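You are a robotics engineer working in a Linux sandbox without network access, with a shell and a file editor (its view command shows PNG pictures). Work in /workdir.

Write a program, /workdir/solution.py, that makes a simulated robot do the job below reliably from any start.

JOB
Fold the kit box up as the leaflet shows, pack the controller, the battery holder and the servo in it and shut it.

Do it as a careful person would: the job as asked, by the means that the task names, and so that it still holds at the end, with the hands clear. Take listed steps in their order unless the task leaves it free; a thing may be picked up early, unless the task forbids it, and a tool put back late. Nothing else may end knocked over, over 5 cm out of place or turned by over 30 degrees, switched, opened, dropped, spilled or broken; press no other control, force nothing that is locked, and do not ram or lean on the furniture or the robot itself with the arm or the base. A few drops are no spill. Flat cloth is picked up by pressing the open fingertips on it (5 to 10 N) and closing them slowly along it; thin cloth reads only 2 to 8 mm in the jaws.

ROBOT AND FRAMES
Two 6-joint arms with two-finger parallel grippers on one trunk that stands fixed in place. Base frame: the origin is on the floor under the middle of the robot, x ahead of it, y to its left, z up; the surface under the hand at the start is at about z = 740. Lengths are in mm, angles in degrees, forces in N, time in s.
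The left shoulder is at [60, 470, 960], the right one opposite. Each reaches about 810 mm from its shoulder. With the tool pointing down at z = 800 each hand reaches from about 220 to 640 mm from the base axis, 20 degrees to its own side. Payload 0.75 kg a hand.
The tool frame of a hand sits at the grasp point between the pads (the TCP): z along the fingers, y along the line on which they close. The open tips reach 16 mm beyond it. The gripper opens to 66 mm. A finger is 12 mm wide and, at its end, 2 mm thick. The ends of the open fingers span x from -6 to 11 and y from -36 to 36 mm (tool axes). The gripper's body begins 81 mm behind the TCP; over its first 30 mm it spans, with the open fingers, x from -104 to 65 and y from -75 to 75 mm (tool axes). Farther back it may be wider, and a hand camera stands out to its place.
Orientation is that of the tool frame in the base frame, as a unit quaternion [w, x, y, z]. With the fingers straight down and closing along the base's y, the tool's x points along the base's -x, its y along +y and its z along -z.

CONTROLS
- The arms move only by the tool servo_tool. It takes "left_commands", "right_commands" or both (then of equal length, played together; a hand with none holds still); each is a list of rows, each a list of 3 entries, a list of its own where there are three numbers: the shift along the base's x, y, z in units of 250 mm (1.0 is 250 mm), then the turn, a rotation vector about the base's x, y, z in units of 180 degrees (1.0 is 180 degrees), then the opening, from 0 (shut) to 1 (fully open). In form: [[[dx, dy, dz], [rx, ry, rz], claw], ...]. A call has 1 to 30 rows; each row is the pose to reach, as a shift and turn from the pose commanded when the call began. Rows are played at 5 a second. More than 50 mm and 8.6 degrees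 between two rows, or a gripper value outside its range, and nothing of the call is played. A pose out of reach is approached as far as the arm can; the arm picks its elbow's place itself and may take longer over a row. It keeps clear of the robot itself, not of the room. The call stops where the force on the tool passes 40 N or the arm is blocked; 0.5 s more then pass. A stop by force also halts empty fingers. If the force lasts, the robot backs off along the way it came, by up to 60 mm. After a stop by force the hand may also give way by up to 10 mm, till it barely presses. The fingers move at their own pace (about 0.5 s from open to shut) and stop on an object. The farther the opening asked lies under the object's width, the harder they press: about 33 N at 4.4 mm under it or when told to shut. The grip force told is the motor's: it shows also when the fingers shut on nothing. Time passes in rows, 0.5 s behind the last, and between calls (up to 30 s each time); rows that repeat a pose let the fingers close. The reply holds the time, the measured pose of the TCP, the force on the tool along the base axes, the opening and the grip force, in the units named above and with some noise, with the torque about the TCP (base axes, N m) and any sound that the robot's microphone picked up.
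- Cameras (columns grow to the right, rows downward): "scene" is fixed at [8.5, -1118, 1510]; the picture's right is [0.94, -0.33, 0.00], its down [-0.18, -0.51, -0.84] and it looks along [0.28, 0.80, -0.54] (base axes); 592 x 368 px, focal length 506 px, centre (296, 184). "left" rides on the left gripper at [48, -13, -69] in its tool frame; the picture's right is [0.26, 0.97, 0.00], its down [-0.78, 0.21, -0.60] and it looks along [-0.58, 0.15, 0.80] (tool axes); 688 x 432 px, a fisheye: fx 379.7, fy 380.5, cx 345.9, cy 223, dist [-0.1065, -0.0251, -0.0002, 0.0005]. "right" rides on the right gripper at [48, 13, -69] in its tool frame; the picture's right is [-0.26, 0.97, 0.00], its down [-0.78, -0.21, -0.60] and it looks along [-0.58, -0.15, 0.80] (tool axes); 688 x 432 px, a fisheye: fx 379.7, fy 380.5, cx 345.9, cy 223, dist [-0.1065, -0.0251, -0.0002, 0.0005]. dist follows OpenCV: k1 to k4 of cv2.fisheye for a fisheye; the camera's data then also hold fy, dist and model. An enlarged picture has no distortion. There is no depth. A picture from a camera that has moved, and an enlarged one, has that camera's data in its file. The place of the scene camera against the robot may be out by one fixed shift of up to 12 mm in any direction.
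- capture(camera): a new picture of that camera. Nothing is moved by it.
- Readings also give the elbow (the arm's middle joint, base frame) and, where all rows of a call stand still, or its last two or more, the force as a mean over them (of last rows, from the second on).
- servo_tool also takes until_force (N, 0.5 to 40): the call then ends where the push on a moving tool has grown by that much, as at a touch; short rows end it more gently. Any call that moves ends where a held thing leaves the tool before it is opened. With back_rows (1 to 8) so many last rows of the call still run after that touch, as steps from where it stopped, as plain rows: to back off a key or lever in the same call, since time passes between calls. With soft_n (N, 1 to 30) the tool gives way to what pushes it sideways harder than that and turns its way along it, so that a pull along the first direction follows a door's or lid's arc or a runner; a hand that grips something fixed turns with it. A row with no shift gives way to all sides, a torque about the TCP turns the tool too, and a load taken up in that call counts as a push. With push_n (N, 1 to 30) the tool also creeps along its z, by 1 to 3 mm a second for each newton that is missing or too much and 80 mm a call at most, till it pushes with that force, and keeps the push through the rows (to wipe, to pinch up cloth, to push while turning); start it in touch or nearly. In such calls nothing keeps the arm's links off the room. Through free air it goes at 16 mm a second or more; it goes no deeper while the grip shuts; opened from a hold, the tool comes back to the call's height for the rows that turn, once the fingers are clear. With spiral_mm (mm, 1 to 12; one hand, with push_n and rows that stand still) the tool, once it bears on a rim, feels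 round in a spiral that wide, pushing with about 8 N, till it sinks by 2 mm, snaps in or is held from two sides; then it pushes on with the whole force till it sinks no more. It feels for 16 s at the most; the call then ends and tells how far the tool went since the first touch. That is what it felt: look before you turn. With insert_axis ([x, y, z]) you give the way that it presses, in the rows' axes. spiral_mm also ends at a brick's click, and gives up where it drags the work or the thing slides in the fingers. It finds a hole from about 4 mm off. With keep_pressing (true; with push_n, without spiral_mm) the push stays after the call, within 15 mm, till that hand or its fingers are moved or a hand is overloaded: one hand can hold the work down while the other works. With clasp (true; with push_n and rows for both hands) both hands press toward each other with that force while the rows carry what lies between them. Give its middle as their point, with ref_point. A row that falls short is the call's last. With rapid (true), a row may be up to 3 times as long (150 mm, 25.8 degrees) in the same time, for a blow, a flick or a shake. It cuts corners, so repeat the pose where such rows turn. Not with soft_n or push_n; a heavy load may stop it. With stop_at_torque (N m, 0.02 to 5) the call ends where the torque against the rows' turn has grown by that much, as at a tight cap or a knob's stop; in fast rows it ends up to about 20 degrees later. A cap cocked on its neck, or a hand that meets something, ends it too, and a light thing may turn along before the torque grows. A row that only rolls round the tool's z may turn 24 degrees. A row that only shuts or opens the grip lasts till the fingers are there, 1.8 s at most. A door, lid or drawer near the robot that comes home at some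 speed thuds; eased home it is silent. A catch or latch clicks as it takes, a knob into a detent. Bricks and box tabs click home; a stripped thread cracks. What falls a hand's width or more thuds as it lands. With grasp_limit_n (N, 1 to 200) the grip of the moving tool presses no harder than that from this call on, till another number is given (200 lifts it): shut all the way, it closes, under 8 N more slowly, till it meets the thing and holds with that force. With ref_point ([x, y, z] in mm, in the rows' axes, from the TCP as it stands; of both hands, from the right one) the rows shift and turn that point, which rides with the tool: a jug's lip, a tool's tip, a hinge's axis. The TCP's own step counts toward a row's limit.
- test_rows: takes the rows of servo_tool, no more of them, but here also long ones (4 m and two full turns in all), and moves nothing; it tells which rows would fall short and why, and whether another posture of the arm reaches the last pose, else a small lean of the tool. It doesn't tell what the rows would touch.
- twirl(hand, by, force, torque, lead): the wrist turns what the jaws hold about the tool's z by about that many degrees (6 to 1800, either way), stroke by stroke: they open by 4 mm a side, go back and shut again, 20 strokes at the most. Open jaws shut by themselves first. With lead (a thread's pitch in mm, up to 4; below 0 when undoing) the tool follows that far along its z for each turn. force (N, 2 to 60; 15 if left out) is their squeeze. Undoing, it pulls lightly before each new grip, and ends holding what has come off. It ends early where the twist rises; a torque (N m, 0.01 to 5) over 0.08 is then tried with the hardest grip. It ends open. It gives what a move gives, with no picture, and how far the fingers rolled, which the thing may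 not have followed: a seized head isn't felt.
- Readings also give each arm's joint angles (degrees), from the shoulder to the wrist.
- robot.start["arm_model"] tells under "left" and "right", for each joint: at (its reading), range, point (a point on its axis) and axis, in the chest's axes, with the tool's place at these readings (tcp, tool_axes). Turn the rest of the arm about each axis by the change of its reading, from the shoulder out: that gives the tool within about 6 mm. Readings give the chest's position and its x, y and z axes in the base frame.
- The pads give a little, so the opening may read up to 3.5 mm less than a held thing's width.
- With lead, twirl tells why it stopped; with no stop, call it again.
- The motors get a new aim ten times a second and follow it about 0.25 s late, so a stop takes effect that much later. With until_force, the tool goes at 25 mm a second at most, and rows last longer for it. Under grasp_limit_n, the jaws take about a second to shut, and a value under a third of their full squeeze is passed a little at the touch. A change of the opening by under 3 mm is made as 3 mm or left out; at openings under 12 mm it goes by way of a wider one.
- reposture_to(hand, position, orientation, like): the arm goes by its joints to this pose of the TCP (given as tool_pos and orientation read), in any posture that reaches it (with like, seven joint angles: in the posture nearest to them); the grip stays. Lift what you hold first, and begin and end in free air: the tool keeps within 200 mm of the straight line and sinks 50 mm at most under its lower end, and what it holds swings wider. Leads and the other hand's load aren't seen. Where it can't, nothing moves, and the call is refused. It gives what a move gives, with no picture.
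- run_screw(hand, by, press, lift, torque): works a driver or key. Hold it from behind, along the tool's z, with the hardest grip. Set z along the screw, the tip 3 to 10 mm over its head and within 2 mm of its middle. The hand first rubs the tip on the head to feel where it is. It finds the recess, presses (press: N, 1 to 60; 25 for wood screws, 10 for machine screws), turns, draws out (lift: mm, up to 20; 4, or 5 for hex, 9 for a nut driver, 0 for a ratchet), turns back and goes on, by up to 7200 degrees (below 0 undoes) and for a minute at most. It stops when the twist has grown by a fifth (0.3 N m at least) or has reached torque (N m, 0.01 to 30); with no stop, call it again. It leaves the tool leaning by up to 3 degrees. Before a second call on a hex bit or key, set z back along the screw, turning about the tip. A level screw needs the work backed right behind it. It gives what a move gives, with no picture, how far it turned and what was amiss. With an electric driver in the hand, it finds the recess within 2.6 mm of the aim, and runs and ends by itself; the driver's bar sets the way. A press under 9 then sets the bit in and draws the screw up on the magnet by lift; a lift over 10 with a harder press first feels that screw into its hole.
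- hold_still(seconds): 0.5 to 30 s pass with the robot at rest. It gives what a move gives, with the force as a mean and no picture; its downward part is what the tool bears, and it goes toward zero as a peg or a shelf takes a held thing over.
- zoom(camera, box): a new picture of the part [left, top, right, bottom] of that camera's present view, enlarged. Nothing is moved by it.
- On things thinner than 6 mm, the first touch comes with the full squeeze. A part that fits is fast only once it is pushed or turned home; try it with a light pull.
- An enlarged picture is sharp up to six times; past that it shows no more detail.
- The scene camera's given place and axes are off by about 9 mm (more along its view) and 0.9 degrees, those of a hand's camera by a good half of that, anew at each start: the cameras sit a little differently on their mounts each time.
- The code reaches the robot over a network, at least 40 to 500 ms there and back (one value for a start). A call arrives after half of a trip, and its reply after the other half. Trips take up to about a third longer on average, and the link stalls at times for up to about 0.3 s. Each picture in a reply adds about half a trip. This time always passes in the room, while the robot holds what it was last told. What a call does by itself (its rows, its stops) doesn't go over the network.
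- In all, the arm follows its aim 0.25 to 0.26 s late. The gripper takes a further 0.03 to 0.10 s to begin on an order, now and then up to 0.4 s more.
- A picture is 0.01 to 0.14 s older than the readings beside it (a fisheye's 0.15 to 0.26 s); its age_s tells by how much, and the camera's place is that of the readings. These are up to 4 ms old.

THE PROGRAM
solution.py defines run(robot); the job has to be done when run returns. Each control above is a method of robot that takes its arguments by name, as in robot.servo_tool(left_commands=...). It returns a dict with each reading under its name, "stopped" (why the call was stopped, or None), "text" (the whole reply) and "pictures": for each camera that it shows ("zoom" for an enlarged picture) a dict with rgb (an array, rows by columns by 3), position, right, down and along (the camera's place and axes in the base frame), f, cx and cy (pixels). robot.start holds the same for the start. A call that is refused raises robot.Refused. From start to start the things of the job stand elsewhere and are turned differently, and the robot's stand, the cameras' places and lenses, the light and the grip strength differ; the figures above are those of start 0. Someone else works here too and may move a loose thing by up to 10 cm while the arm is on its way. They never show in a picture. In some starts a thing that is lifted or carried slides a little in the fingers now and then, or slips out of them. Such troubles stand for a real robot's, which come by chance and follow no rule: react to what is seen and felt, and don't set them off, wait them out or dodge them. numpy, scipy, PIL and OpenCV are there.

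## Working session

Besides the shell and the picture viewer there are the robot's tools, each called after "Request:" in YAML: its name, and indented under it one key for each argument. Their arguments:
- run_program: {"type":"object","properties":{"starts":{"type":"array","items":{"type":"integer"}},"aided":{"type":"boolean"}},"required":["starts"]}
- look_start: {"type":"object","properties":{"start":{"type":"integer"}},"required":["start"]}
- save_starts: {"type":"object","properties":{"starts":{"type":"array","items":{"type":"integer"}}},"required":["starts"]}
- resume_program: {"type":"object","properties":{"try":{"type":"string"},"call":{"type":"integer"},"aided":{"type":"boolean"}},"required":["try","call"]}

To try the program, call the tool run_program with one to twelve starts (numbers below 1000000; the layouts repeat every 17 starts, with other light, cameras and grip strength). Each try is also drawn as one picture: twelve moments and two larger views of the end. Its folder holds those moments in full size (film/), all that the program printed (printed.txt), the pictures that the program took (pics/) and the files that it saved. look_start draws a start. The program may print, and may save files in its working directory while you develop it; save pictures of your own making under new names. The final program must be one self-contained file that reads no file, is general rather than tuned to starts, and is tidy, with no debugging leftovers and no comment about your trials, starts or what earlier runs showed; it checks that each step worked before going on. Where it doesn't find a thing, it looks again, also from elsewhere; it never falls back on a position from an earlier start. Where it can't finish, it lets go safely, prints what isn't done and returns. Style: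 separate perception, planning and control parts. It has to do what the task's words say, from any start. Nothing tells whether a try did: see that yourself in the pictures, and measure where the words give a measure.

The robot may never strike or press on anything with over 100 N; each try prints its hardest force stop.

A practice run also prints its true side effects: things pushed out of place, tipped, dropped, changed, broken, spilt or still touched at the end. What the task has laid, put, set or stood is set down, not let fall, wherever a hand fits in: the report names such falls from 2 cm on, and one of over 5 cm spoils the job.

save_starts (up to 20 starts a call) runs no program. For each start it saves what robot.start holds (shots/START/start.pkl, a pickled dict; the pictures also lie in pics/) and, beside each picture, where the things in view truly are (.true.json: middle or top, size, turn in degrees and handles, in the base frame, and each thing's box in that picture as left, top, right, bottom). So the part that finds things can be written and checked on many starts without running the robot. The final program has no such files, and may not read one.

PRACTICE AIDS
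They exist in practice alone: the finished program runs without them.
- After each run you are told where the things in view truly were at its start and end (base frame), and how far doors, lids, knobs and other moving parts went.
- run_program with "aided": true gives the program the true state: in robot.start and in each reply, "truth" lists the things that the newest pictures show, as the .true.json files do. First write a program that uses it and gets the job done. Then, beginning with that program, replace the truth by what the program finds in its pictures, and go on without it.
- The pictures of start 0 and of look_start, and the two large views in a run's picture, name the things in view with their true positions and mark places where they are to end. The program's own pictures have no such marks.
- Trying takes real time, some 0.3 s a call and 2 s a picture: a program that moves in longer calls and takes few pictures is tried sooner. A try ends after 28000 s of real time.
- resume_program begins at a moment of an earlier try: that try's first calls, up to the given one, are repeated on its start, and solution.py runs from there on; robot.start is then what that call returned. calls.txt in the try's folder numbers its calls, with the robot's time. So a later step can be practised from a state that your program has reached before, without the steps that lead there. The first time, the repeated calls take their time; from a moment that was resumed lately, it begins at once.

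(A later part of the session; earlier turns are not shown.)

```bash
cd /workdir && cat src/a_model.py src/b_perception.py
```

```text
"""Folds a roll-end kit box, packs three parts in it and shuts it.

Parts of this file: models (arms, hands, box), perception, control, planning, job.
The box frame has its origin in the middle of the box's floor, on the table: u runs
across the box away from the robot, v towards the double front wall, z up.
"""
import re
from collections import namedtuple
from contextlib import suppress
from functools import cache, partial
from itertools import product

import cv2
import numpy as np
from scipy.linalg import block_diag
from scipy.ndimage import median_filter, minimum_filter1d
from scipy.optimize import least_squares
from scipy.spatial import cKDTree
from scipy.spatial.transform import Rotation

# ----------------------------------------------------------------------------------------
# Models: frames
# ----------------------------------------------------------------------------------------

TABLE_Z = 740.0
UP = np.array([0.0, 0.0, 1.0])
DOWN = np.diag([-1.0, 1.0, -1.0])


class Failed(Exception):
    """A step of the job cannot be completed."""


def turn(vector):
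    """Rotation matrix of a rotation vector in degrees."""
    return cv2.Rodrigues(np.radians(np.asarray(vector, float)))[0]


def turn_of(matrix):
    """Rotation vector in degrees of a rotation matrix."""
    return Rotation.from_matrix(matrix).as_rotvec(degrees=True)


def about_x(angle):
    return turn([angle, 0, 0])


def about_y(angle):
    return turn([0, angle, 0])


def about_z(angle):
    return turn([0, 0, angle])


def sin(angle):
    return np.sin(np.radians(angle))


def cos(angle):
    return np.cos(np.radians(angle))


def heading(x, y):
    return np.degrees(np.arctan2(y, x))


def wrap(angle, period=360.0):
    return (angle + period / 2) % period - period / 2


def unit(vectors):
    return vectors / (np.linalg.norm(vectors, axis=-1, keepdims=True) + 1e-12)


class Pose:
    """A rigid frame: origin p and axes R."""

    def __init__(self, p=(0, 0, 0), R=np.eye(3)):
        self.p, self.R = np.array(p, float), np.array(R, float)

    def __matmul__(self, other):
        return Pose(self.p + self.R @ other.p, self.R @ other.R)

    def inverse(self):
        return Pose(-self.p @ self.R, self.R.T)

    def apply(self, points):
        return np.asarray(points, float) @ self.R.T + self.p

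    def local(self, points):
        return (np.asarray(points, float) - self.p) @ self.R

    def shifted(self, shift):
        return Pose(self.p + shift, self.R)

    def nudged(self, twist):
        """Shifted by twist[:3] and turned about its own origin by twist[3:]."""
        return Pose(self.p + twist[:3], turn(twist[3:]) @ self.R)

    def twist_to(self, other):
        return np.r_[other.p - self.p, turn_of(other.R @ self.R.T)]


def on_table(place):
    """Frame for a place (x, y, yaw) on the table, or (x, y, yaw, height) over it."""
    return Pose([place[0], place[1], TABLE_Z + sum(place[3:])], about_z(place[2]))


# ----------------------------------------------------------------------------------------
# Models: arms and hands. A hand's pose is that of the point midway between its fingertips.
# ----------------------------------------------------------------------------------------

SIDES = {"left": -1, "right": 1}
OTHER = {"left": "right", "right": "left"}
UPPER_ARM = np.array([60.0, 0.0, 300.0])
FOREARM = 300.0
TCP_TO_TIP = np.array([2.5, 0.0, 16.0])
WRIST_TO_TIP = TCP_TO_TIP + [0.0, 0.0, 199.7]
FULL_OPENING = 66.0
JOINT_LOW = np.array([-170.0, -100.0, 20.0, -170.0, 10.0, -172.0])
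JOINT_HIGH = np.array([170.0, 68.0, 175.0, 170.0, 124.0, 172.0])
JOINT_STIFFNESS = np.array([58.0, 52.0, 79.0, 21.0, 21.0, 15.0])  # N mm per square degree
PLATFORM_EDGE, PLATFORM_TOP = 172.0, 832.0


def shoulder(side):
    return np.array([60.0, -470.0 * side, 960.0])


def linkage(side, q):
    """A point on each joint's axis, the axes and the hand's pose for the six joint angles."""
    base = about_z(side * q[0])
    elbow = shoulder(side) + base @ about_y(q[1]) @ UPPER_ARM
    forearm = base @ about_y(q[1] + q[2]) @ about_z(side * q[3])
    wrist = elbow + FOREARM * forearm[:, 2]
    hand = forearm @ about_y(q[4]) @ about_z(side * q[5])
    points = np.array([shoulder(side), shoulder(side), elbow, wrist, wrist, wrist])
    axes = np.array([side * UP, base[:, 1], base[:, 1], side * forearm[:, 2], forearm[:, 1], side * hand[:, 2]])
    return points, axes, Pose(wrist + hand @ WRIST_TO_TIP, hand)


def forward(side, q):
    return linkage(side, q)[2]


def jacobian(side, q):
    """Shift and turn of the hand for a degree of each joint."""
    points, axes, hand = linkage(side, q)
    return np.hstack([np.radians(np.cross(axes, hand.p - points)), axes]).T


def weight_torques(side, q):
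    """What the arm's own weight puts on each joint, in N m."""
    points, axes, hand = linkage(side, q)
    foot, elbow, wrist = points[1:4]
    centres = np.array([(foot + 2 * elbow) / 3, 0.65 * elbow + 0.35 * wrist, 0.15 * elbow + 0.85 * wrist,
                        wrist + 45 * hand.R[:, 2], wrist + hand.R @ [-15, 0, 110]])
    carried = np.triu(np.ones((6, 5)), -1) * [0.8, 0.8, 0.32, 0.4, 0.7]
    levers = carried @ centres - carried.sum(1)[:, None] * points
    return (axes * np.cross(levers, -0.00981 * UP)).sum(1)


def inverse(side, pose):
    """Joint angles, elbow up, for a hand pose; the arm is stretched if it is too far."""
    wrist = pose.p - pose.R @ WRIST_TO_TIP - shoulder(side)
    upper, crank = np.linalg.norm(UPPER_ARM), heading(UPPER_ARM[2], UPPER_ARM[0])
    reach = min(np.linalg.norm(wrist), upper + FOREARM - 0.01)
    bend = np.degrees(np.arccos((reach**2 - upper**2 - FOREARM**2) / (2 * upper * FOREARM)))
    rise = np.degrees(np.arccos((reach**2 + upper**2 - FOREARM**2) / (2 * upper * reach)))
    swing = heading(wrist[0], wrist[1])
    lean = heading(wrist[2], np.hypot(wrist[0], wrist[1])) - rise
    M = (about_z(swing) @ about_y(lean + bend)).T @ pose.R
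    pitch = heading(M[2, 2], np.hypot(M[0, 2], M[1, 2]))
    return np.array([side * swing, lean - crank, bend + crank,
                     side * heading(M[0, 2], M[1, 2]), pitch, side * heading(-M[2, 0], M[2, 1])])


def joint_margin(q):
    """Degrees by which the joint nearest to the end of its range stays within it."""
    return min((q - JOINT_LOW).min(), (JOINT_HIGH - q).min())


def read_pose(reply, name):
    """Hand pose as the motors tell it."""
    w, x, y, z = reply[name + "_orientation"]
    return Pose(reply[name + "_tool_pos"], Rotation.from_quat([x, y, z, w]).as_matrix()) @ Pose(TCP_TO_TIP)


@cache
def hand_hull(opening):
    """Points over the surface of the fingers, their rail, the cameras and the wrist, in the hand's frame."""
    points = [(x, s * (opening / 2 + y), -h) for s in (-1, 1) for h in range(0, 90, 14)
              for x in (-5 - 0.33 * min(h, 67), 5 + 0.3 * min(h, 67)) for y in (0.1 * h, 2.4 + 0.42 * min(h, 56))]
    for low, high in (((-21, -75, 90), (17, 75, 114)), ((17, -33, 85), (63, 33, 110)),
                      ((-113, -21, 112), (-21, 21, 160)), ((-32, -35, 114), (28, 35, 240))):
        grid = [np.linspace(a, b, 2 + (b - a) // 25) for a, b in zip(low, high)]
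        points += [(x, y, -h) for x in grid[0] for y in grid[1] for h in grid[2]]
    return np.array(points)


def finger_outline(opening):
    """Points on the fingers' edges as the hand camera sees them, the edges' directions and
    a point within each finger, in the hand's frame."""
    points, along, within = [], [], []
    for s in (-1, 1):
        y = s * opening / 2
        edges = (([5.0, y + 2.35 * s, 0], [0.202, 0.43 * s, -1], np.linspace(2, 36, 14)),
                 ([-4.8, y - 0.12 * s, 0], [-0.368, 0.104 * s, -1], np.linspace(2, 50, 16)),
                 ([0, y - 0.12 * s, 0], [1, 0, 0], np.linspace(-3, 3, 8)))
        for start, direction, steps in edges:
            points += [np.array(start) + step * np.array(direction) for step in steps]
            along += [direction] * len(steps)
            within += [[0, y + 2 * s, -10]] * len(steps)
    return np.array(points), np.array(along, float), np.array(within, float)


# ----------------------------------------------------------------------------------------
# Models: the box, as panels that hinge on each other. Outlines are those of the flat blank.
# ----------------------------------------------------------------------------------------

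CARD = 2.8
HALF_WIDTH = 91.5
HALF_DEPTH = 86.6
WALL = 51.0
EAR_CREASE = 83.2
INNER_CREASE = 144.5
WING_CREASE = 86.8
WING = 42.2
LID = 163.0
FLAP = 43.4
LID_CREASE = HALF_DEPTH + WALL
FLAP_CREASE = LID_CREASE + LID

Panel = namedtuple("Panel", "parent crease outward outline")


def _panel(parent, crease, outward, outline, mirror=1):
    flip = np.array([mirror, 1, 1])
    return Panel(parent, np.array([*crease, CARD / 2]) * flip, np.array([*outward, 0.0]) * flip,
                 np.array([(*corner, CARD / 2) for corner in outline[::mirror]]) * flip)


def _both_halves(half):
    return half + [(-u, v) for u, v in half[::-1]]


ACROSS = {1: "far", -1: "near"}


def side_name(s):
    return ACROSS[s] + " side"


def ear_name(s, end):
    return ACROSS[s] + (" front ear" if end > 0 else " back ear")


def _panels():
    panels = {
        "floor": _panel(None, (0, HALF_DEPTH), (0, -1), _both_halves([(91.5, -86.6), (91.5, 86.6)])),
        "front": _panel("floor", (0, HALF_DEPTH), (0, 1), _both_halves([(92.5, 86.6), (92.5, 137.6)])),
        "top": _panel("front", (0, LID_CREASE), (0, 1), _both_halves([(88.5, 137.6), (88.2, 144.5)])),
        "inner": _panel("top", (0, INNER_CREASE), (0, 1), _both_halves(
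            [(88.2, 144.5), (85.5, 195.4), (67, 195.4), (65, 198.2), (35, 198.2), (33, 195.4)])),
        "back": _panel("floor", (0, -HALF_DEPTH), (0, -1), _both_halves([(91, -137.6), (91, -86.6)])),
        "lid": _panel("back", (0, -LID_CREASE), (0, -1), _both_halves([(86.8, -300.6), (86.8, -137.6)])),
        "flap": _panel("lid", (0, -FLAP_CREASE), (0, -1), _both_halves([(70, -344), (82, -300.6)])),
    }
    for s, name in ACROSS.items():
        side = side_name(s)
        panels[side] = _panel("floor", (HALF_WIDTH, 0), (1, 0),
                              [(91.5, -83.2), (142.3, -83.2), (142.3, 83.2), (91.5, 83.2)], s)
        panels[ear_name(s, 1)] = _panel(side, (118, EAR_CREASE), (0, 1), [
            (94.7, 83.2), (140, 83.2), (140, 125), (130, 144.5), (94.7, 144.5)], s)
        panels[ear_name(s, -1)] = _panel(side, (118, -EAR_CREASE), (0, -1), [
            (94.7, -142), (130, -142), (140, -122.5), (140, -83.2), (94.7, -83.2)], s)
        panels[name + " wing"] = _panel("lid", (WING_CREASE, -219), (1, 0), [
            (86.8, -295), (129, -278.5), (129, -192), (114, -164), (103.5, -152), (96, -147), (86.8, -145)], s)
    return panels


PANELS = _panels()
HINGES = list(PANELS)
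SLOTS = [_panel(None, (0, 0), (0, 1), [(33, 79), (33, 83.5), (67, 83.5), (67, 79)], s).outline for s in (1, -1)]
TRAY_HINGES = [name for name in HINGES if name.endswith(("front", "top", "inner", "side", "ear"))]
OUTER_WALLS = [name for name in HINGES if name.endswith(("front", "back", "side", "wing", "flap"))]


def fold_axis(name):
    outward = PANELS[name].outward
    return np.array([outward[1], -outward[0], 0.0])


def chain_of(name):
    """A panel and all that lie between it and the table."""
    return [name] + chain_of(PANELS[name].parent) if name else []


def panel_frames(angles):
    """For each panel the motion from the flat blank to its folded place, in the box frame."""
    frames = {}
    for name in HINGES:
        panel = PANELS[name]
        R = turn(angles[name] * fold_axis(name))
        frames[name] = frames.get(panel.parent, Pose()) @ Pose(panel.crease - R @ panel.crease, R)
    return frames


def hinge_lines(frames):
    """A point on each crease and its axis, in the box frame."""
    return (np.array([frames[name].apply(PANELS[name].crease) for name in HINGES]),
            np.array([frames[name].R @ fold_axis(name) for name in HINGES]))


# ----------------------------------------------------------------------------------------
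# Perception: pictures and calibration
# ----------------------------------------------------------------------------------------

CELL = 4.0
TABLE_CELLS = np.stack(np.meshgrid(np.arange(60, 860, CELL), np.arange(-760, 760, CELL), [TABLE_Z], indexing="ij"),
                       axis=-1)[:, :, 0]


class Picture:
    """A picture with its lens and the camera pose that came with it. The table's colour serves
    to even out exposure and colour cast."""

    TABLE_COLOUR = np.float32([180, 95, 73])

    def __init__(self, camera, data):
        self.camera = camera
        self.smooth = cv2.GaussianBlur(np.asarray(data["rgb"], np.float32), (0, 0), 0.7)
        table = self.smooth[is_table(self.smooth)]
        if len(table) > 5000:
            self.smooth *= self.TABLE_COLOUR / np.percentile(table[::5], 80, axis=0)
        axes = np.stack([data["right"], data["down"], data["along"]], axis=1)
        self.told = Pose(data["position"], Rotation.from_matrix(axes).as_matrix())
        self.focal = np.array([data["f"], data.get("fy", data["f"])])
        self.fisheye = data.get("dist") if data.get("model") == "fisheye" else None
        self.centre = np.array([data["cx"], data["cy"]]) - (0.5 if self.fisheye is None else 0.0)

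    def project(self, points):
        """Pixels of points in the camera's frame."""
        if self.fisheye is None:
            return self.centre + self.focal * points[..., :2] / np.maximum(points[..., 2:], 1.0)
        radius = np.hypot(points[..., :1], points[..., 1:2]) + 1e-9
        return self.centre + self.focal * points[..., :2] * self.bent(np.arctan2(radius, points[..., 2:])) / radius

    def bent(self, angle):
        return angle * np.polyval([*self.fisheye[::-1], 1.0], np.minimum(angle, 1.3) ** 2)

    def on_level(self, camera, pixels, height):
        """Where the rays of a hand camera's pixels meet the level at a height over the table."""
        flat, angles = (pixels - self.centre) / self.focal, np.linspace(0, 1.3, 200)
        angle = np.interp(np.linalg.norm(flat, axis=1), self.bent(angles), angles)[:, None]
        rays = np.hstack([unit(flat) * np.sin(angle), np.cos(angle)]) @ camera.R.T
        return (camera.p + rays * (TABLE_Z + height - camera.p[2]) / np.minimum(rays[:, 2:], -0.05))[:, :2]

    def profiles(self, pixels, normals, reach):
        """Colours along the normals through the pixels, every half pixel."""
        steps = np.arange(-reach, reach + 0.1, 0.5)
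        at = (pixels[:, None] + steps[None, :, None] * normals[:, None]).astype(np.float32)
        return steps, cv2.remap(self.smooth, at[..., 0], at[..., 1], cv2.INTER_LINEAR, borderValue=(np.nan,) * 3)

    def dark_masses(self):
        """Where the robot's own black limbs show."""
        return grown(shrunk(self.smooth.max(-1) < 70, 6), 6)


def top_view(picture, camera):
    """The picture laid out on the table's cells."""
    at = picture.project(camera.local(TABLE_CELLS)).astype(np.float32)
    return cv2.remap(picture.smooth, at[..., 0], at[..., 1], cv2.INTER_LINEAR)


def grown(mask, radius):
    return cv2.dilate(np.uint8(mask), cv2.getStructuringElement(cv2.MORPH_ELLIPSE, (2 * radius + 1,) * 2)) > 0


def shrunk(mask, radius):
    return ~grown(~mask, radius)


def edge_normals(project, points, along, outside):
    """Pixels of edge points and the edges' normals there, towards the outside points."""
    pixels = project(points)
    tangent = unit(project(points + along) - pixels)
    normals = np.stack([tangent[:, 1], -tangent[:, 0]], axis=1)
    return pixels, normals * np.where(((project(outside) - pixels) * normals).sum(1) < 0, -1, 1)[:, None]


def strongest_step(picture, pixels, normals, reach, strength):
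    """Along each normal the place where strength(inside, just inside, just outside, outside)
    of the colours peaks, and that peak."""
    steps, colours = picture.profiles(pixels, normals, reach + 4)
    score = np.nan_to_num(strength(colours[:, :-16], colours[:, 6:-10], colours[:, 10:-6], colours[:, 16:]))
    best, row = score.argmax(1).clip(1, score.shape[1] - 2), np.arange(len(score))
    before, peak, after = score[row, best - 1], score[row, best], score[row, best + 1]
    fine = np.clip(0.25 * (before - after) / (before - 2 * peak + after - 1e-6), -0.25, 0.25)
    return pixels + normals * (steps[best + 8] + fine)[:, None], peak * (peak >= before) * (peak >= after)


def value_at(mask, pixels):
    """A mask's values at the pixels; False outside of it."""
    cell = np.rint(pixels + 1).clip(0, np.array(mask.shape[::-1]) + 1).astype(int)
    return np.pad(mask, 1)[cell[..., 1], cell[..., 0]]


def is_table(rgb):
    red, green, blue = np.moveaxis(np.float32(rgb), -1, 0)
    return (red > 1.3 * green) & (red > 1.3 * blue) & (red > 45) & (green < 2.1 * blue)


def is_pale(rgb):
    rgb = np.float32(rgb)
    return (rgb.min(-1) > 0.62 * rgb.max(-1)) & (rgb[..., 1] > 85)


class Calibration:
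    """How one arm and its camera differ from what the robot tells."""

    SPREAD = np.r_[1.2, 0.8, 0.8, 2.5, 2.5, 2.0, [2.0] * 3, 0.4, 0.4, 0.4, 0.4, [0.6] * 3, [0.25] * 3]

    def __init__(self, name, start):
        self.side = SIDES[name]
        self.told_mount = read_pose(start, name).inverse() @ Picture(name, start["pictures"][name]).told
        self.mount, self.seated = self.told_mount, False
        self.errors = np.zeros(len(self.SPREAD))

    def hand(self, q, errors=None):
        """True hand pose for the motors' angles. The errors are the joints' zeros, the shift
        and tilt of the arm's foot, the bending of two links and the camera's seat."""
        e = self.errors if errors is None else errors
        bending = np.array([0, e[11] * (q[1] - 35) / 30, e[12] * (q[2] - 75) / 30, 0, 0, 0])
        foot = Pose(shoulder(self.side))
        return foot.nudged(np.r_[e[6:11], 0]) @ foot.inverse() @ forward(self.side, q + e[:6] + bending)

    def joints(self, pose):
        """The motors' angles for a true hand pose."""
        ideal = inverse(self.side, pose)
        q = ideal - self.errors[:6]
        for _ in range(2):
            q = q + wrap(ideal - inverse(self.side, self.hand(q)))
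        return q

    def joints_at(self, picture):
        return inverse(self.side, picture.told @ self.told_mount.inverse())

    def camera(self, q, errors=None):
        e = self.errors if errors is None else errors
        return self.hand(q, e) @ Pose().nudged(e[13:]) @ self.mount

    def camera_of(self, picture):
        return self.camera(self.joints_at(picture))

    def seat_camera(self, picture):
        """Find how the camera sits from the outline of the fully open fingers."""
        points, along, within = finger_outline(FULL_OPENING)
        dark, weights = picture.smooth[..., 0] < 100, 0.3 / np.array([4, 4, 6, 0.5, 0.5, 0.5])

        def seen(twist, at=points):
            return picture.project(self.told_mount.nudged(twist).local(at))

        def off_finger(inside, near, far, _):
            return (far - near)[..., 0] * (inside[..., 0] < 110)

        def contrast(twist):
            pixels, inward = edge_normals(partial(seen, twist), points, along, within)
            return value_at(dark, pixels + 10 * inward).sum() - value_at(dark, pixels - 10 * inward).sum()

        twist = max((np.r_[shift, 0.0, 0, 0] for shift in product(range(-24, 25, 4), repeat=3)), key=contrast)
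        for reach in (20, 12, 6, 3):
            pixels, normals = edge_normals(partial(seen, twist), points, along, within)
            found, peak = strongest_step(picture, pixels, -normals, reach, off_finger)
            fit = least_squares(lambda t: np.r_[((seen(t) - found) * normals).sum(1)[peak > 15], t * weights],
                                twist, loss="soft_l1", f_scale=reach / 10)
            twist = fit.x
        if (np.abs(fit.fun[:-6]) < 0.8).sum() >= 0.75 * len(points):
            self.mount, self.seated = self.told_mount.nudged(twist), True
```

```bash
cd /workdir && cat src/b_things.py src/b_tracking.py
```

```text
# ----------------------------------------------------------------------------------------
# Perception: the three parts, each found by a coloured mark, and the room on the table
# ----------------------------------------------------------------------------------------

def blue_case(rgb):
    return [(rgb[..., 2] > 1.25 * rgb[..., 0]) & (rgb[..., 2] > rgb[..., 0] + 18)]


def green_cells(rgb):
    return [shrunk(grown(rgb[..., 1] > 1.2 * np.maximum(rgb[..., 0], rgb[..., 2]) + 8, 8), 8)]


def red_label(rgb):
    """Red with white print on it, at several levels: only a narrow dark rim parts it from the table."""
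    lit = np.where(rgb[..., 0] > 1.1 * rgb[..., 1], rgb[..., 0] - 0.4 * rgb[..., 1], 0)
    return [lit > level for level in (140, 120, 103, 88, 75, 63, 52)]


Part = namedtuple("Part", "masks level depth size on_black width")
PARTS = {"battery holder": Part(green_cells, 16, 3, (68.5, 36), False, 38),
         "servo": Part(red_label, 20, 0, (21, 33), True, 40),
         "controller": Part(blue_case, 20, 20, (73, 49), False, 50)}


def black_share(picture, contour):
    """How much of the band round an outline is black."""
    inside = cv2.drawContours(np.zeros(picture.smooth.shape[:2], np.uint8), [contour], 0, 1, cv2.FILLED) > 0
    red = picture.smooth[..., 0]
    return (red[grown(inside, 3) & ~grown(inside, 1)] < 0.55 * np.median(red[inside])).mean()


def fit_mark(picture, camera, part, contour, height):
    """Misfit and place of a part at a height, if the outline is its mark. A colour that runs down
    the part's sides to some depth widens the outline towards the camera."""
    outline = np.float32(picture.on_level(camera, contour[:, 0], part.level + height))
    centre, size, yaw = cv2.minAreaRect(outline)
    fits = []
    for sides, turned in ((size, yaw), (size[::-1], yaw + 90)):
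        mark = on_table([*centre, turned, part.level + height])
        eye, excess = mark.local(camera.p), np.subtract(sides, part.size)
        widened = excess.clip(0, np.abs(eye[:2]) * part.depth / (abs(eye[2]) + part.depth))
        misfit = np.abs(excess - widened).max() / (2 + np.linalg.norm(eye) / 100)
        middle = mark.apply([*(-np.sign(eye[:2]) * widened / 2), 0])
        fits.append((misfit + (cv2.contourArea(outline) < 0.8 * np.prod(size)), (*middle[:2], wrap(turned, 180), height)))
    return min(fits)


def find_part(picture, camera, part, heights=(0.0,)):
    """The part's place (x, y, yaw, height), if its whole mark shows while it lies at one of
    the heights, most likely the first. It is gripped across that yaw."""
    best, found = 1.0, None
    for mask in part.masks(picture.smooth):
        contours, nesting = cv2.findContours(np.uint8(mask), cv2.RETR_CCOMP, cv2.CHAIN_APPROX_NONE)
        outer = [contour for k, contour in enumerate(contours) if len(contour) >= 40 and nesting[0, k, 3] < 0]
        for contour, height in product(outer, heights):
            misfit, place = fit_mark(picture, camera, part, contour, height)
            misfit += abs(height - heights[0]) / 50
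            if misfit < best and (not part.on_black or black_share(picture, contour) > 0.45):
                best, found = misfit, np.array(place)
    return found


class Room:
    """What the hand cameras have shown of the table: where it is bare, and where the leaflet's
    stand, which leans away from the robot, has its foot."""

    LEAN, NEAREST_FOOT, FAR = 0.68, 440.0, 2000.0

    def __init__(self):
        self.table, self.pale = np.zeros((2, *TABLE_CELLS.shape[:2]), bool)
        self.foot = np.full(TABLE_CELLS.shape[1], self.FAR)

    @staticmethod
    def cells(points):
        cells = np.rint((np.asarray(points)[..., :2] - TABLE_CELLS[0, 0, :2]) / CELL)
        return cells.clip(0, np.array(TABLE_CELLS.shape[:2]) - 1).astype(np.int32)

    def add_blank(self, box):
        """What lies under the flat blank is no part of the stand."""
        covered = np.zeros(self.table.shape, np.uint8)
        for panel in PANELS.values():
            cv2.fillPoly(covered, [self.cells(box.apply(panel.outline))[:, ::-1]], 1)
        self.table |= grown(covered, 1)

    def add(self, picture, camera):
        """Only bright table counts as bare: the fingers take on its colour, too."""
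        view, x = top_view(picture, camera), TABLE_CELLS[..., 0]
        steep = np.linalg.norm(TABLE_CELLS - camera.p, axis=-1) < 2.4 * (camera.p[2] - TABLE_Z)
        table = steep & is_table(view)
        if table.any():
            self.table |= table & (view[..., 0] > 0.6 * np.median(view[table, 0]))
        self.pale |= steep & is_pale(view)
        stand = grown(shrunk(self.pale & ~self.table & (x > self.NEAREST_FOOT), 4), 4)
        behind_table = np.roll(shrunk(self.table, 1), 4, axis=0)
        self.foot = minimum_filter1d(median_filter(np.where(stand & behind_table, x, self.FAR).min(0), 11), 7)

    def clearance(self, points):
        """How far each point stays in front of the stand."""
        return self.foot[self.cells(points)[..., 1]] + self.LEAN * (points[..., 2] - TABLE_Z) - points[..., 0]

    def has_shown(self, points):
        """Whether most of the table round each of the points has been seen."""
        return (cv2.blur(np.float32(self.table | self.pale), (45, 45))[tuple(self.cells(points).T)] > 0.8).all()

    def bare_spots(self, radius):
        """Points on the table with nothing but table around them."""
        return TABLE_CELLS[::4, ::4][shrunk(self.table, round(radius / CELL))[::4, ::4]]


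# ----------------------------------------------------------------------------------------
# Perception: the box, found by fitting the rims of its panels to the edges of the card
# ----------------------------------------------------------------------------------------

class CardEdges:
    """The places in a picture where pale card ends in a brown cut or against the table."""

    TURN_WEIGHT = 25.0

    def __init__(self, picture):
        blue = picture.smooth[..., 2]
        rows, columns = np.nonzero(cv2.Canny(blue.astype(np.uint8), 40, 60, L2gradient=True))
        slope = np.gradient(cv2.GaussianBlur(blue, (0, 0), 1.0))
        normals = -unit(np.stack([slope[1][rows, columns], slope[0][rows, columns]], axis=1))

        def off_card(inside, near, far, outside):
            def warm(colour):
                ratio = (colour + 1) / (inside + 1)
                return (ratio[..., 2] < 0.75) & (ratio[..., 0] > 1.2 * ratio[..., 2])
            return (near - far)[..., 2] * is_pale(inside) * (warm(far) | warm(outside))

        pixels, peak = strongest_step(picture, np.stack([columns, rows], axis=1), normals, 1.5, off_card)
        keep = (peak > 18) & ~value_at(grown(picture.dark_masses(), 4), pixels)
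        self.pixels, self.normals = pixels[keep], normals[keep]
        self.tree = cKDTree(np.hstack([self.pixels, self.TURN_WEIGHT * self.normals]))

    def nearest(self, pixels, normals):
        """For each pixel the nearest like edge: how far along the normal, and how far in all."""
        if not len(self.pixels):
            return np.zeros(len(pixels)), np.full(len(pixels), np.inf)
        index = self.tree.query(np.hstack([pixels, self.TURN_WEIGHT * normals]))[1]
        step = self.pixels[index] - pixels
        across = (step * normals).sum(1)
        beside = np.maximum(np.linalg.norm(step - across[:, None] * normals, axis=1) - 4, 0)
        alike = (self.normals[index] * normals).sum(1) > 0.85
        return across, np.where(alike, np.hypot(across, beside), np.inf)


class Rims:
    """Points along the outlines of all panels, and which of them a camera can make out."""

    CORNER = np.array([-160, -360])

    def __init__(self):
        self.map = np.full((580, 320), -1, np.int32)
        loops = [(k, panel.outline) for k, panel in enumerate(PANELS.values())]
        for k, outline in loops:
            cv2.fillPoly(self.map, [np.rint(outline[:, :2] - self.CORNER).astype(np.int32)], k)
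        loops += [(0, slot) for slot in SLOTS]
        for slot in SLOTS:
            cv2.fillPoly(self.map, [np.rint(slot[:, :2] - self.CORNER).astype(np.int32)], -1)
        samples = [(k, a + unit(b - a) * step, unit(b - a))
                   for k, outline in loops for a, b in zip(outline, np.roll(outline, -1, axis=0))
                   for length in [np.linalg.norm(b - a)] if length > 10
                   for step in np.linspace(4, length - 4, int(length / 5))]
        self.panel, self.points, self.along = map(np.array, zip(*samples))
        self.outward = np.cross(self.along, UP)
        self.cut = self.panel_at(self.points + 1.6 * self.outward) < 0
        self.moved_by = np.array([[hinge in chain_of(name) for hinge in HINGES] for name in PANELS])[self.panel]

    def panel_at(self, points):
        cell = np.rint(points[:, :2] - self.CORNER).clip(0, np.array(self.map.shape[::-1]) - 1).astype(int)
        return self.map[cell[:, 1], cell[:, 0]]

    def first_card(self, frames, eye, points):
        """The panel that the ray from the eye through each point meets first, or -1, and how far beyond the point."""
        distance = np.linalg.norm(points - eye, axis=1)
        first, nearest = np.full(len(points), -1), np.full(len(points), np.inf)
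        for k, frame in enumerate(frames.values()):
            origin, rays = frame.local(eye), (points - eye) @ frame.R / distance[:, None]
            length = (CARD / 2 - origin[2]) / (rays[:, 2] + 1e-9)
            hit = (0 < length) & (length < nearest) & (self.panel_at(origin + length[:, None] * rays) == k)
            first[hit], nearest[hit] = k, length[hit]
        return first, nearest - distance

    def seen_from(self, eye, frames):
        """Indices and places of the rim points that show from the eye, the directions along the rims and
        those away from the pale card. An outer wall that faces the table takes on its colour, so that its
        rim shows only against other card."""
        pale = np.array([name not in OUTER_WALLS or frame.local(eye)[2] > 0 or frame.R[2, 2] < -0.5
                         for name, frame in frames.items()] + [False])
        R = np.array([frame.R for frame in frames.values()])[self.panel]
        points, along, outward = (np.einsum("nij,nj->ni", R, v) for v in (self.points, self.along, self.outward))
        points += np.array([frame.p for frame in frames.values()])[self.panel]
        back, sign = unit(eye - points), np.where(pale[self.panel], 1, -1)[:, None]
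        facing = (back * R[:, :, 2]).sum(1)
        near_side = R[:, :, 2] * np.sign(facing)[:, None] * CARD / 2
        creased = outward * ~self.cut[:, None]
        unhidden = self.first_card(frames, eye, points + near_side - 2 * creased)[1] > -1
        points += sign * near_side + 0.3 * CARD * creased
        before_card = pale[self.first_card(frames, eye, points + 2.5 * outward)[0]]
        shows_cut = self.cut & ((back * outward).sum(1) > 0.25)
        shows = np.where(pale[self.panel], shows_cut | ~before_card, shows_cut & before_card)
        index = np.nonzero(unhidden & (np.abs(facing) > 0.06) & shows)[0]
        return index, points[index], along[index], (sign * outward)[index]


RIMS = Rims()
Sighting = namedtuple("Sighting", "camera angles information support count")


class BoxFit:
    """Fits the camera's pose in the box frame and the hinge angles to one picture."""

    def __init__(self, picture):
        self.picture, self.edges = picture, CardEdges(picture)
        open_view = is_pale(picture.smooth) | is_table(picture.smooth)
        self.clear = cv2.blur(open_view.astype(np.float32), (21, 21), borderType=cv2.BORDER_CONSTANT) > 0.55

    def match(self, camera, angles):
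        """The rim points in clear view, with their distances to the picture's edges."""
        index, points, along, outward = RIMS.seen_from(camera.p, panel_frames(angles))
        pixels, normals = edge_normals(lambda at: self.picture.project(camera.local(at)), points, along, points + outward)
        keep = value_at(self.clear, pixels)
        return index[keep], points[keep], pixels[keep], normals[keep], *self.edges.nearest(pixels[keep], normals[keep])

    def agreement(self, camera, angles, tolerance, hinge=None):
        """Rim points that lie on an edge, less half of those that do not."""
        index, *_, distance = self.match(camera, angles)
        if hinge:
            distance = distance[RIMS.moved_by[index, HINGES.index(hinge)]]
        return (1.5 * np.exp(-(distance / tolerance) ** 2) - 0.5).sum()

    def refine(self, camera, angles, prior, scales):
        """Robust Gauss-Newton steps; the prior is (camera, angles, information matrix). At the
        finest scale only those panels count of whose rim a good part is found."""
        for scale in scales:
            index, points, pixels, normals, across, distance = self.match(camera, angles)
            slope = np.stack([((self.picture.project(camera.local(points + step)) - pixels) * normals).sum(1)
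                              for step in 0.1 * np.eye(3)], axis=1) * 10
            pivots, axes = hinge_lines(panel_frames(angles))
            swing = (np.cross(axes, points[:, None] - pivots) * slope[:, None]).sum(2) * RIMS.moved_by[index]
            J = np.hstack([-slope, -np.radians(np.cross(points - camera.p, slope)), np.radians(swing)])
            noise = 1.0 + (1.0 + 2.0 * ~RIMS.cut[index]) * np.linalg.norm(slope, axis=1) * 0.5
            weight = 1 / (1 + (distance / scale) ** 2) ** 2 / (noise**2 + scale**2 / 4)
            on_edge, panel = distance < 1.0 + 1.2 * np.linalg.norm(slope, axis=1), RIMS.panel[index]
            if scale <= 2:
                weight *= (np.bincount(panel, on_edge - 0.4) > 1.5)[panel]
            information = J.T @ (J * weight[:, None])
            astray = np.r_[prior[0].twist_to(camera), [angles[name] - prior[1][name] for name in HINGES]]
            step = np.linalg.solve(information + prior[2], J.T @ (weight * across) - prior[2] @ astray)
            camera, angles = camera.nudged(step[:6]), {name: angles[name] + by for name, by in zip(HINGES, step[6:])}
        return Sighting(camera, angles, information, on_edge.sum() / max(len(index), 1), int(on_edge.sum()))

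    def sight(self, camera, angles, covariance):
        """The best fit near a guess with the given covariance. Doubtful hinges are tried at all likely
        angles, very doubtful ones that ride on each other in pairs."""
        prior, doubt = (camera, angles, np.linalg.inv(covariance)), dict(zip(HINGES, np.sqrt(np.diag(covariance)[6:])))
        camera, angles, *_ = self.refine(camera, angles, prior, (30, 20, 12, 8))
        groups = [pair for pair in (("front", "inner"), ("back", "lid")) if min(map(doubt.get, pair)) > 12]
        for group in groups + [(name,) for name in HINGES if doubt[name] > 4]:
            spans = [prior[1][name] + np.arange(-2.5 * doubt[name], 2.5 * doubt[name], 3.0 * len(group)) for name in group]
            tried = [angles] + [{**angles, **dict(zip(group, values))} for values in product(*spans)]
            angles = max(tried, key=lambda guess: self.agreement(camera, guess, 5 * len(group), group[0])
                         - sum(((guess[name] - prior[1][name]) / doubt[name]) ** 2 for name in group))
        return self.refine(camera, angles, prior, (8, 5, 3, 2.5, 2))


FARTHEST_BOX = 570.0


def locate_box(picture, camera, angles, near, yaws):
    """The box's rough place: where, within the arms' reach, its outline best matches the picture laid out on the table."""
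    view = top_view(picture, camera)
    pale, table = np.float32(is_pale(view)), np.float32(is_table(view))
    frames, half, best = panel_frames(angles), 100, (-np.inf, None)
    for yaw in yaws:
        box, inside = on_table([*near[:2], yaw]), np.zeros((2 * half + 1,) * 2, np.uint8)
        for name, panel in PANELS.items():
            rays = box.apply(frames[name].apply(panel.outline)) - camera.p
            shadow = camera.p + rays * (TABLE_Z - camera.p[2]) / np.minimum(rays[:, 2:], -20)
            cv2.fillPoly(inside, [np.rint((shadow - box.p)[:, 1::-1] / CELL + half).astype(np.int32)], 1)
        around = grown(inside, 4) & (inside == 0)
        score = sum(cv2.filter2D(evidence, -1, np.float32(mask), borderType=cv2.BORDER_CONSTANT)
                    for evidence, mask in ((0.3 * pale - table, inside), (table - pale, around)))
        score[TABLE_CELLS[..., 0] > FARTHEST_BOX] = -np.inf
        cell = np.unravel_index(score.argmax(), score.shape)
        if score[cell] > best[0]:
            best = (score[cell], np.array([*TABLE_CELLS[cell][:2], yaw]))
    return best[1]


class Tracker:
    """A Kalman filter over both arms' calibrations, the box's place and its hinge angles."""

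    SCATTER = np.diag([1.0] * 3 + [0.25] * 3 + [0.2] * len(HINGES)) ** 2

    def __init__(self, calibrations):
        self.calibrations = calibrations
        own, size = 3 + len(HINGES), len(Calibration.SPREAD)
        self.parts = {name: slice(own + k * size, own + (k + 1) * size) for k, name in enumerate(SIDES)}
        self.x = np.zeros(own + 2 * size)
        self.P = np.diag(np.r_[np.full(own, 0.2), Calibration.SPREAD, Calibration.SPREAD] ** 2)

    @property
    def place(self):
        return self.x[:3].copy()

    @property
    def box(self):
        return on_table(self.x[:3])

    @property
    def angles(self):
        return dict(zip(HINGES, self.x[3:]))

    def doubt(self, hinge):
        return np.sqrt(np.diag(self.P)[3 + HINGES.index(hinge)])

    def assume(self, index, value, doubt):
        self.x[index], self.P[index], self.P[:, index] = value, 0, 0
        self.P[index, index] = doubt**2

    def moved(self, place, doubt):
        """The box is now within so many mm of the place."""
        for index, share in enumerate((1, 1, 0.35)):
            self.assume(index, place[index], doubt * share)

    def folded(self, hinge, angle, doubt):
        self.assume(3 + HINGES.index(hinge), angle, doubt)

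    def expected(self, name, q, x):
        """The camera's pose in the box frame for a state, and the matrix of its and the angles' slopes."""
        def camera(state):
            return on_table(state[:3]).inverse() @ self.calibrations[name].camera(q, state[self.parts[name]])

        pose, H = camera(x), np.eye(len(self.SCATTER), len(x), -3)
        for k in [0, 1, 2, *range(len(x))[self.parts[name]]]:
            H[:6, k] = pose.twist_to(camera(x + 0.01 * (np.arange(len(x)) == k))) * 100
        return pose, H

    def sight(self, fit, q):
        """The best fit to a picture near the present state, with that state."""
        camera, H = self.expected(fit.picture.camera, q, self.x)
        return fit.sight(camera, self.angles, H @ self.P @ H.T + self.SCATTER), self.x.copy(), self.P.copy()

    def absorb(self, name, q, sighting):
        x = self.x
        for _ in range(2):
            camera, H = self.expected(name, q, x)
            weight = np.linalg.inv(H @ self.P @ H.T + self.SCATTER)
            misfit = np.r_[camera.twist_to(sighting.camera), list(sighting.angles.values()) - x[3:3 + len(HINGES)]]
            x = self.x + self.P @ H.T @ weight @ (misfit + H @ (x - self.x))
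        learnt = weight - weight @ np.linalg.inv(weight + sighting.information) @ weight
        self.x, self.P = x, self.P - self.P @ H.T @ learnt @ H @ self.P
        self.P = (self.P + self.P.T) / 2
        for name, part in self.parts.items():
            self.calibrations[name].errors = x[part].copy()

    def update(self, picture):
        """Update from a hand camera's picture and tell whether the box showed. Unless it shows
        clearly where it is expected, all of the picture is searched, as it may have been moved."""
        fit, calibration = BoxFit(picture), self.calibrations[picture.camera]
        q = calibration.joints_at(picture)
        tried = [self.sight(fit, q)]
        if tried[0][0].count < 35 or tried[0][0].support < 0.65:
            search = partial(locate_box, picture, calibration.camera(q), self.angles)
            place = search(self.place, self.place[2] + np.arange(-42, 43, 6))
            self.moved(search(place, place[2] + np.arange(-6, 7, 2)), 15)
            tried.append(self.sight(fit, q))
        for least, (self.sighting, self.x, self.P) in reversed(list(zip((0.48, 0.7), tried))):
            if self.sighting.count >= max(35, tried[0][0].count) and self.sighting.support >= least:
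                self.absorb(picture.camera, q, self.sighting)
                return True
        return False
```

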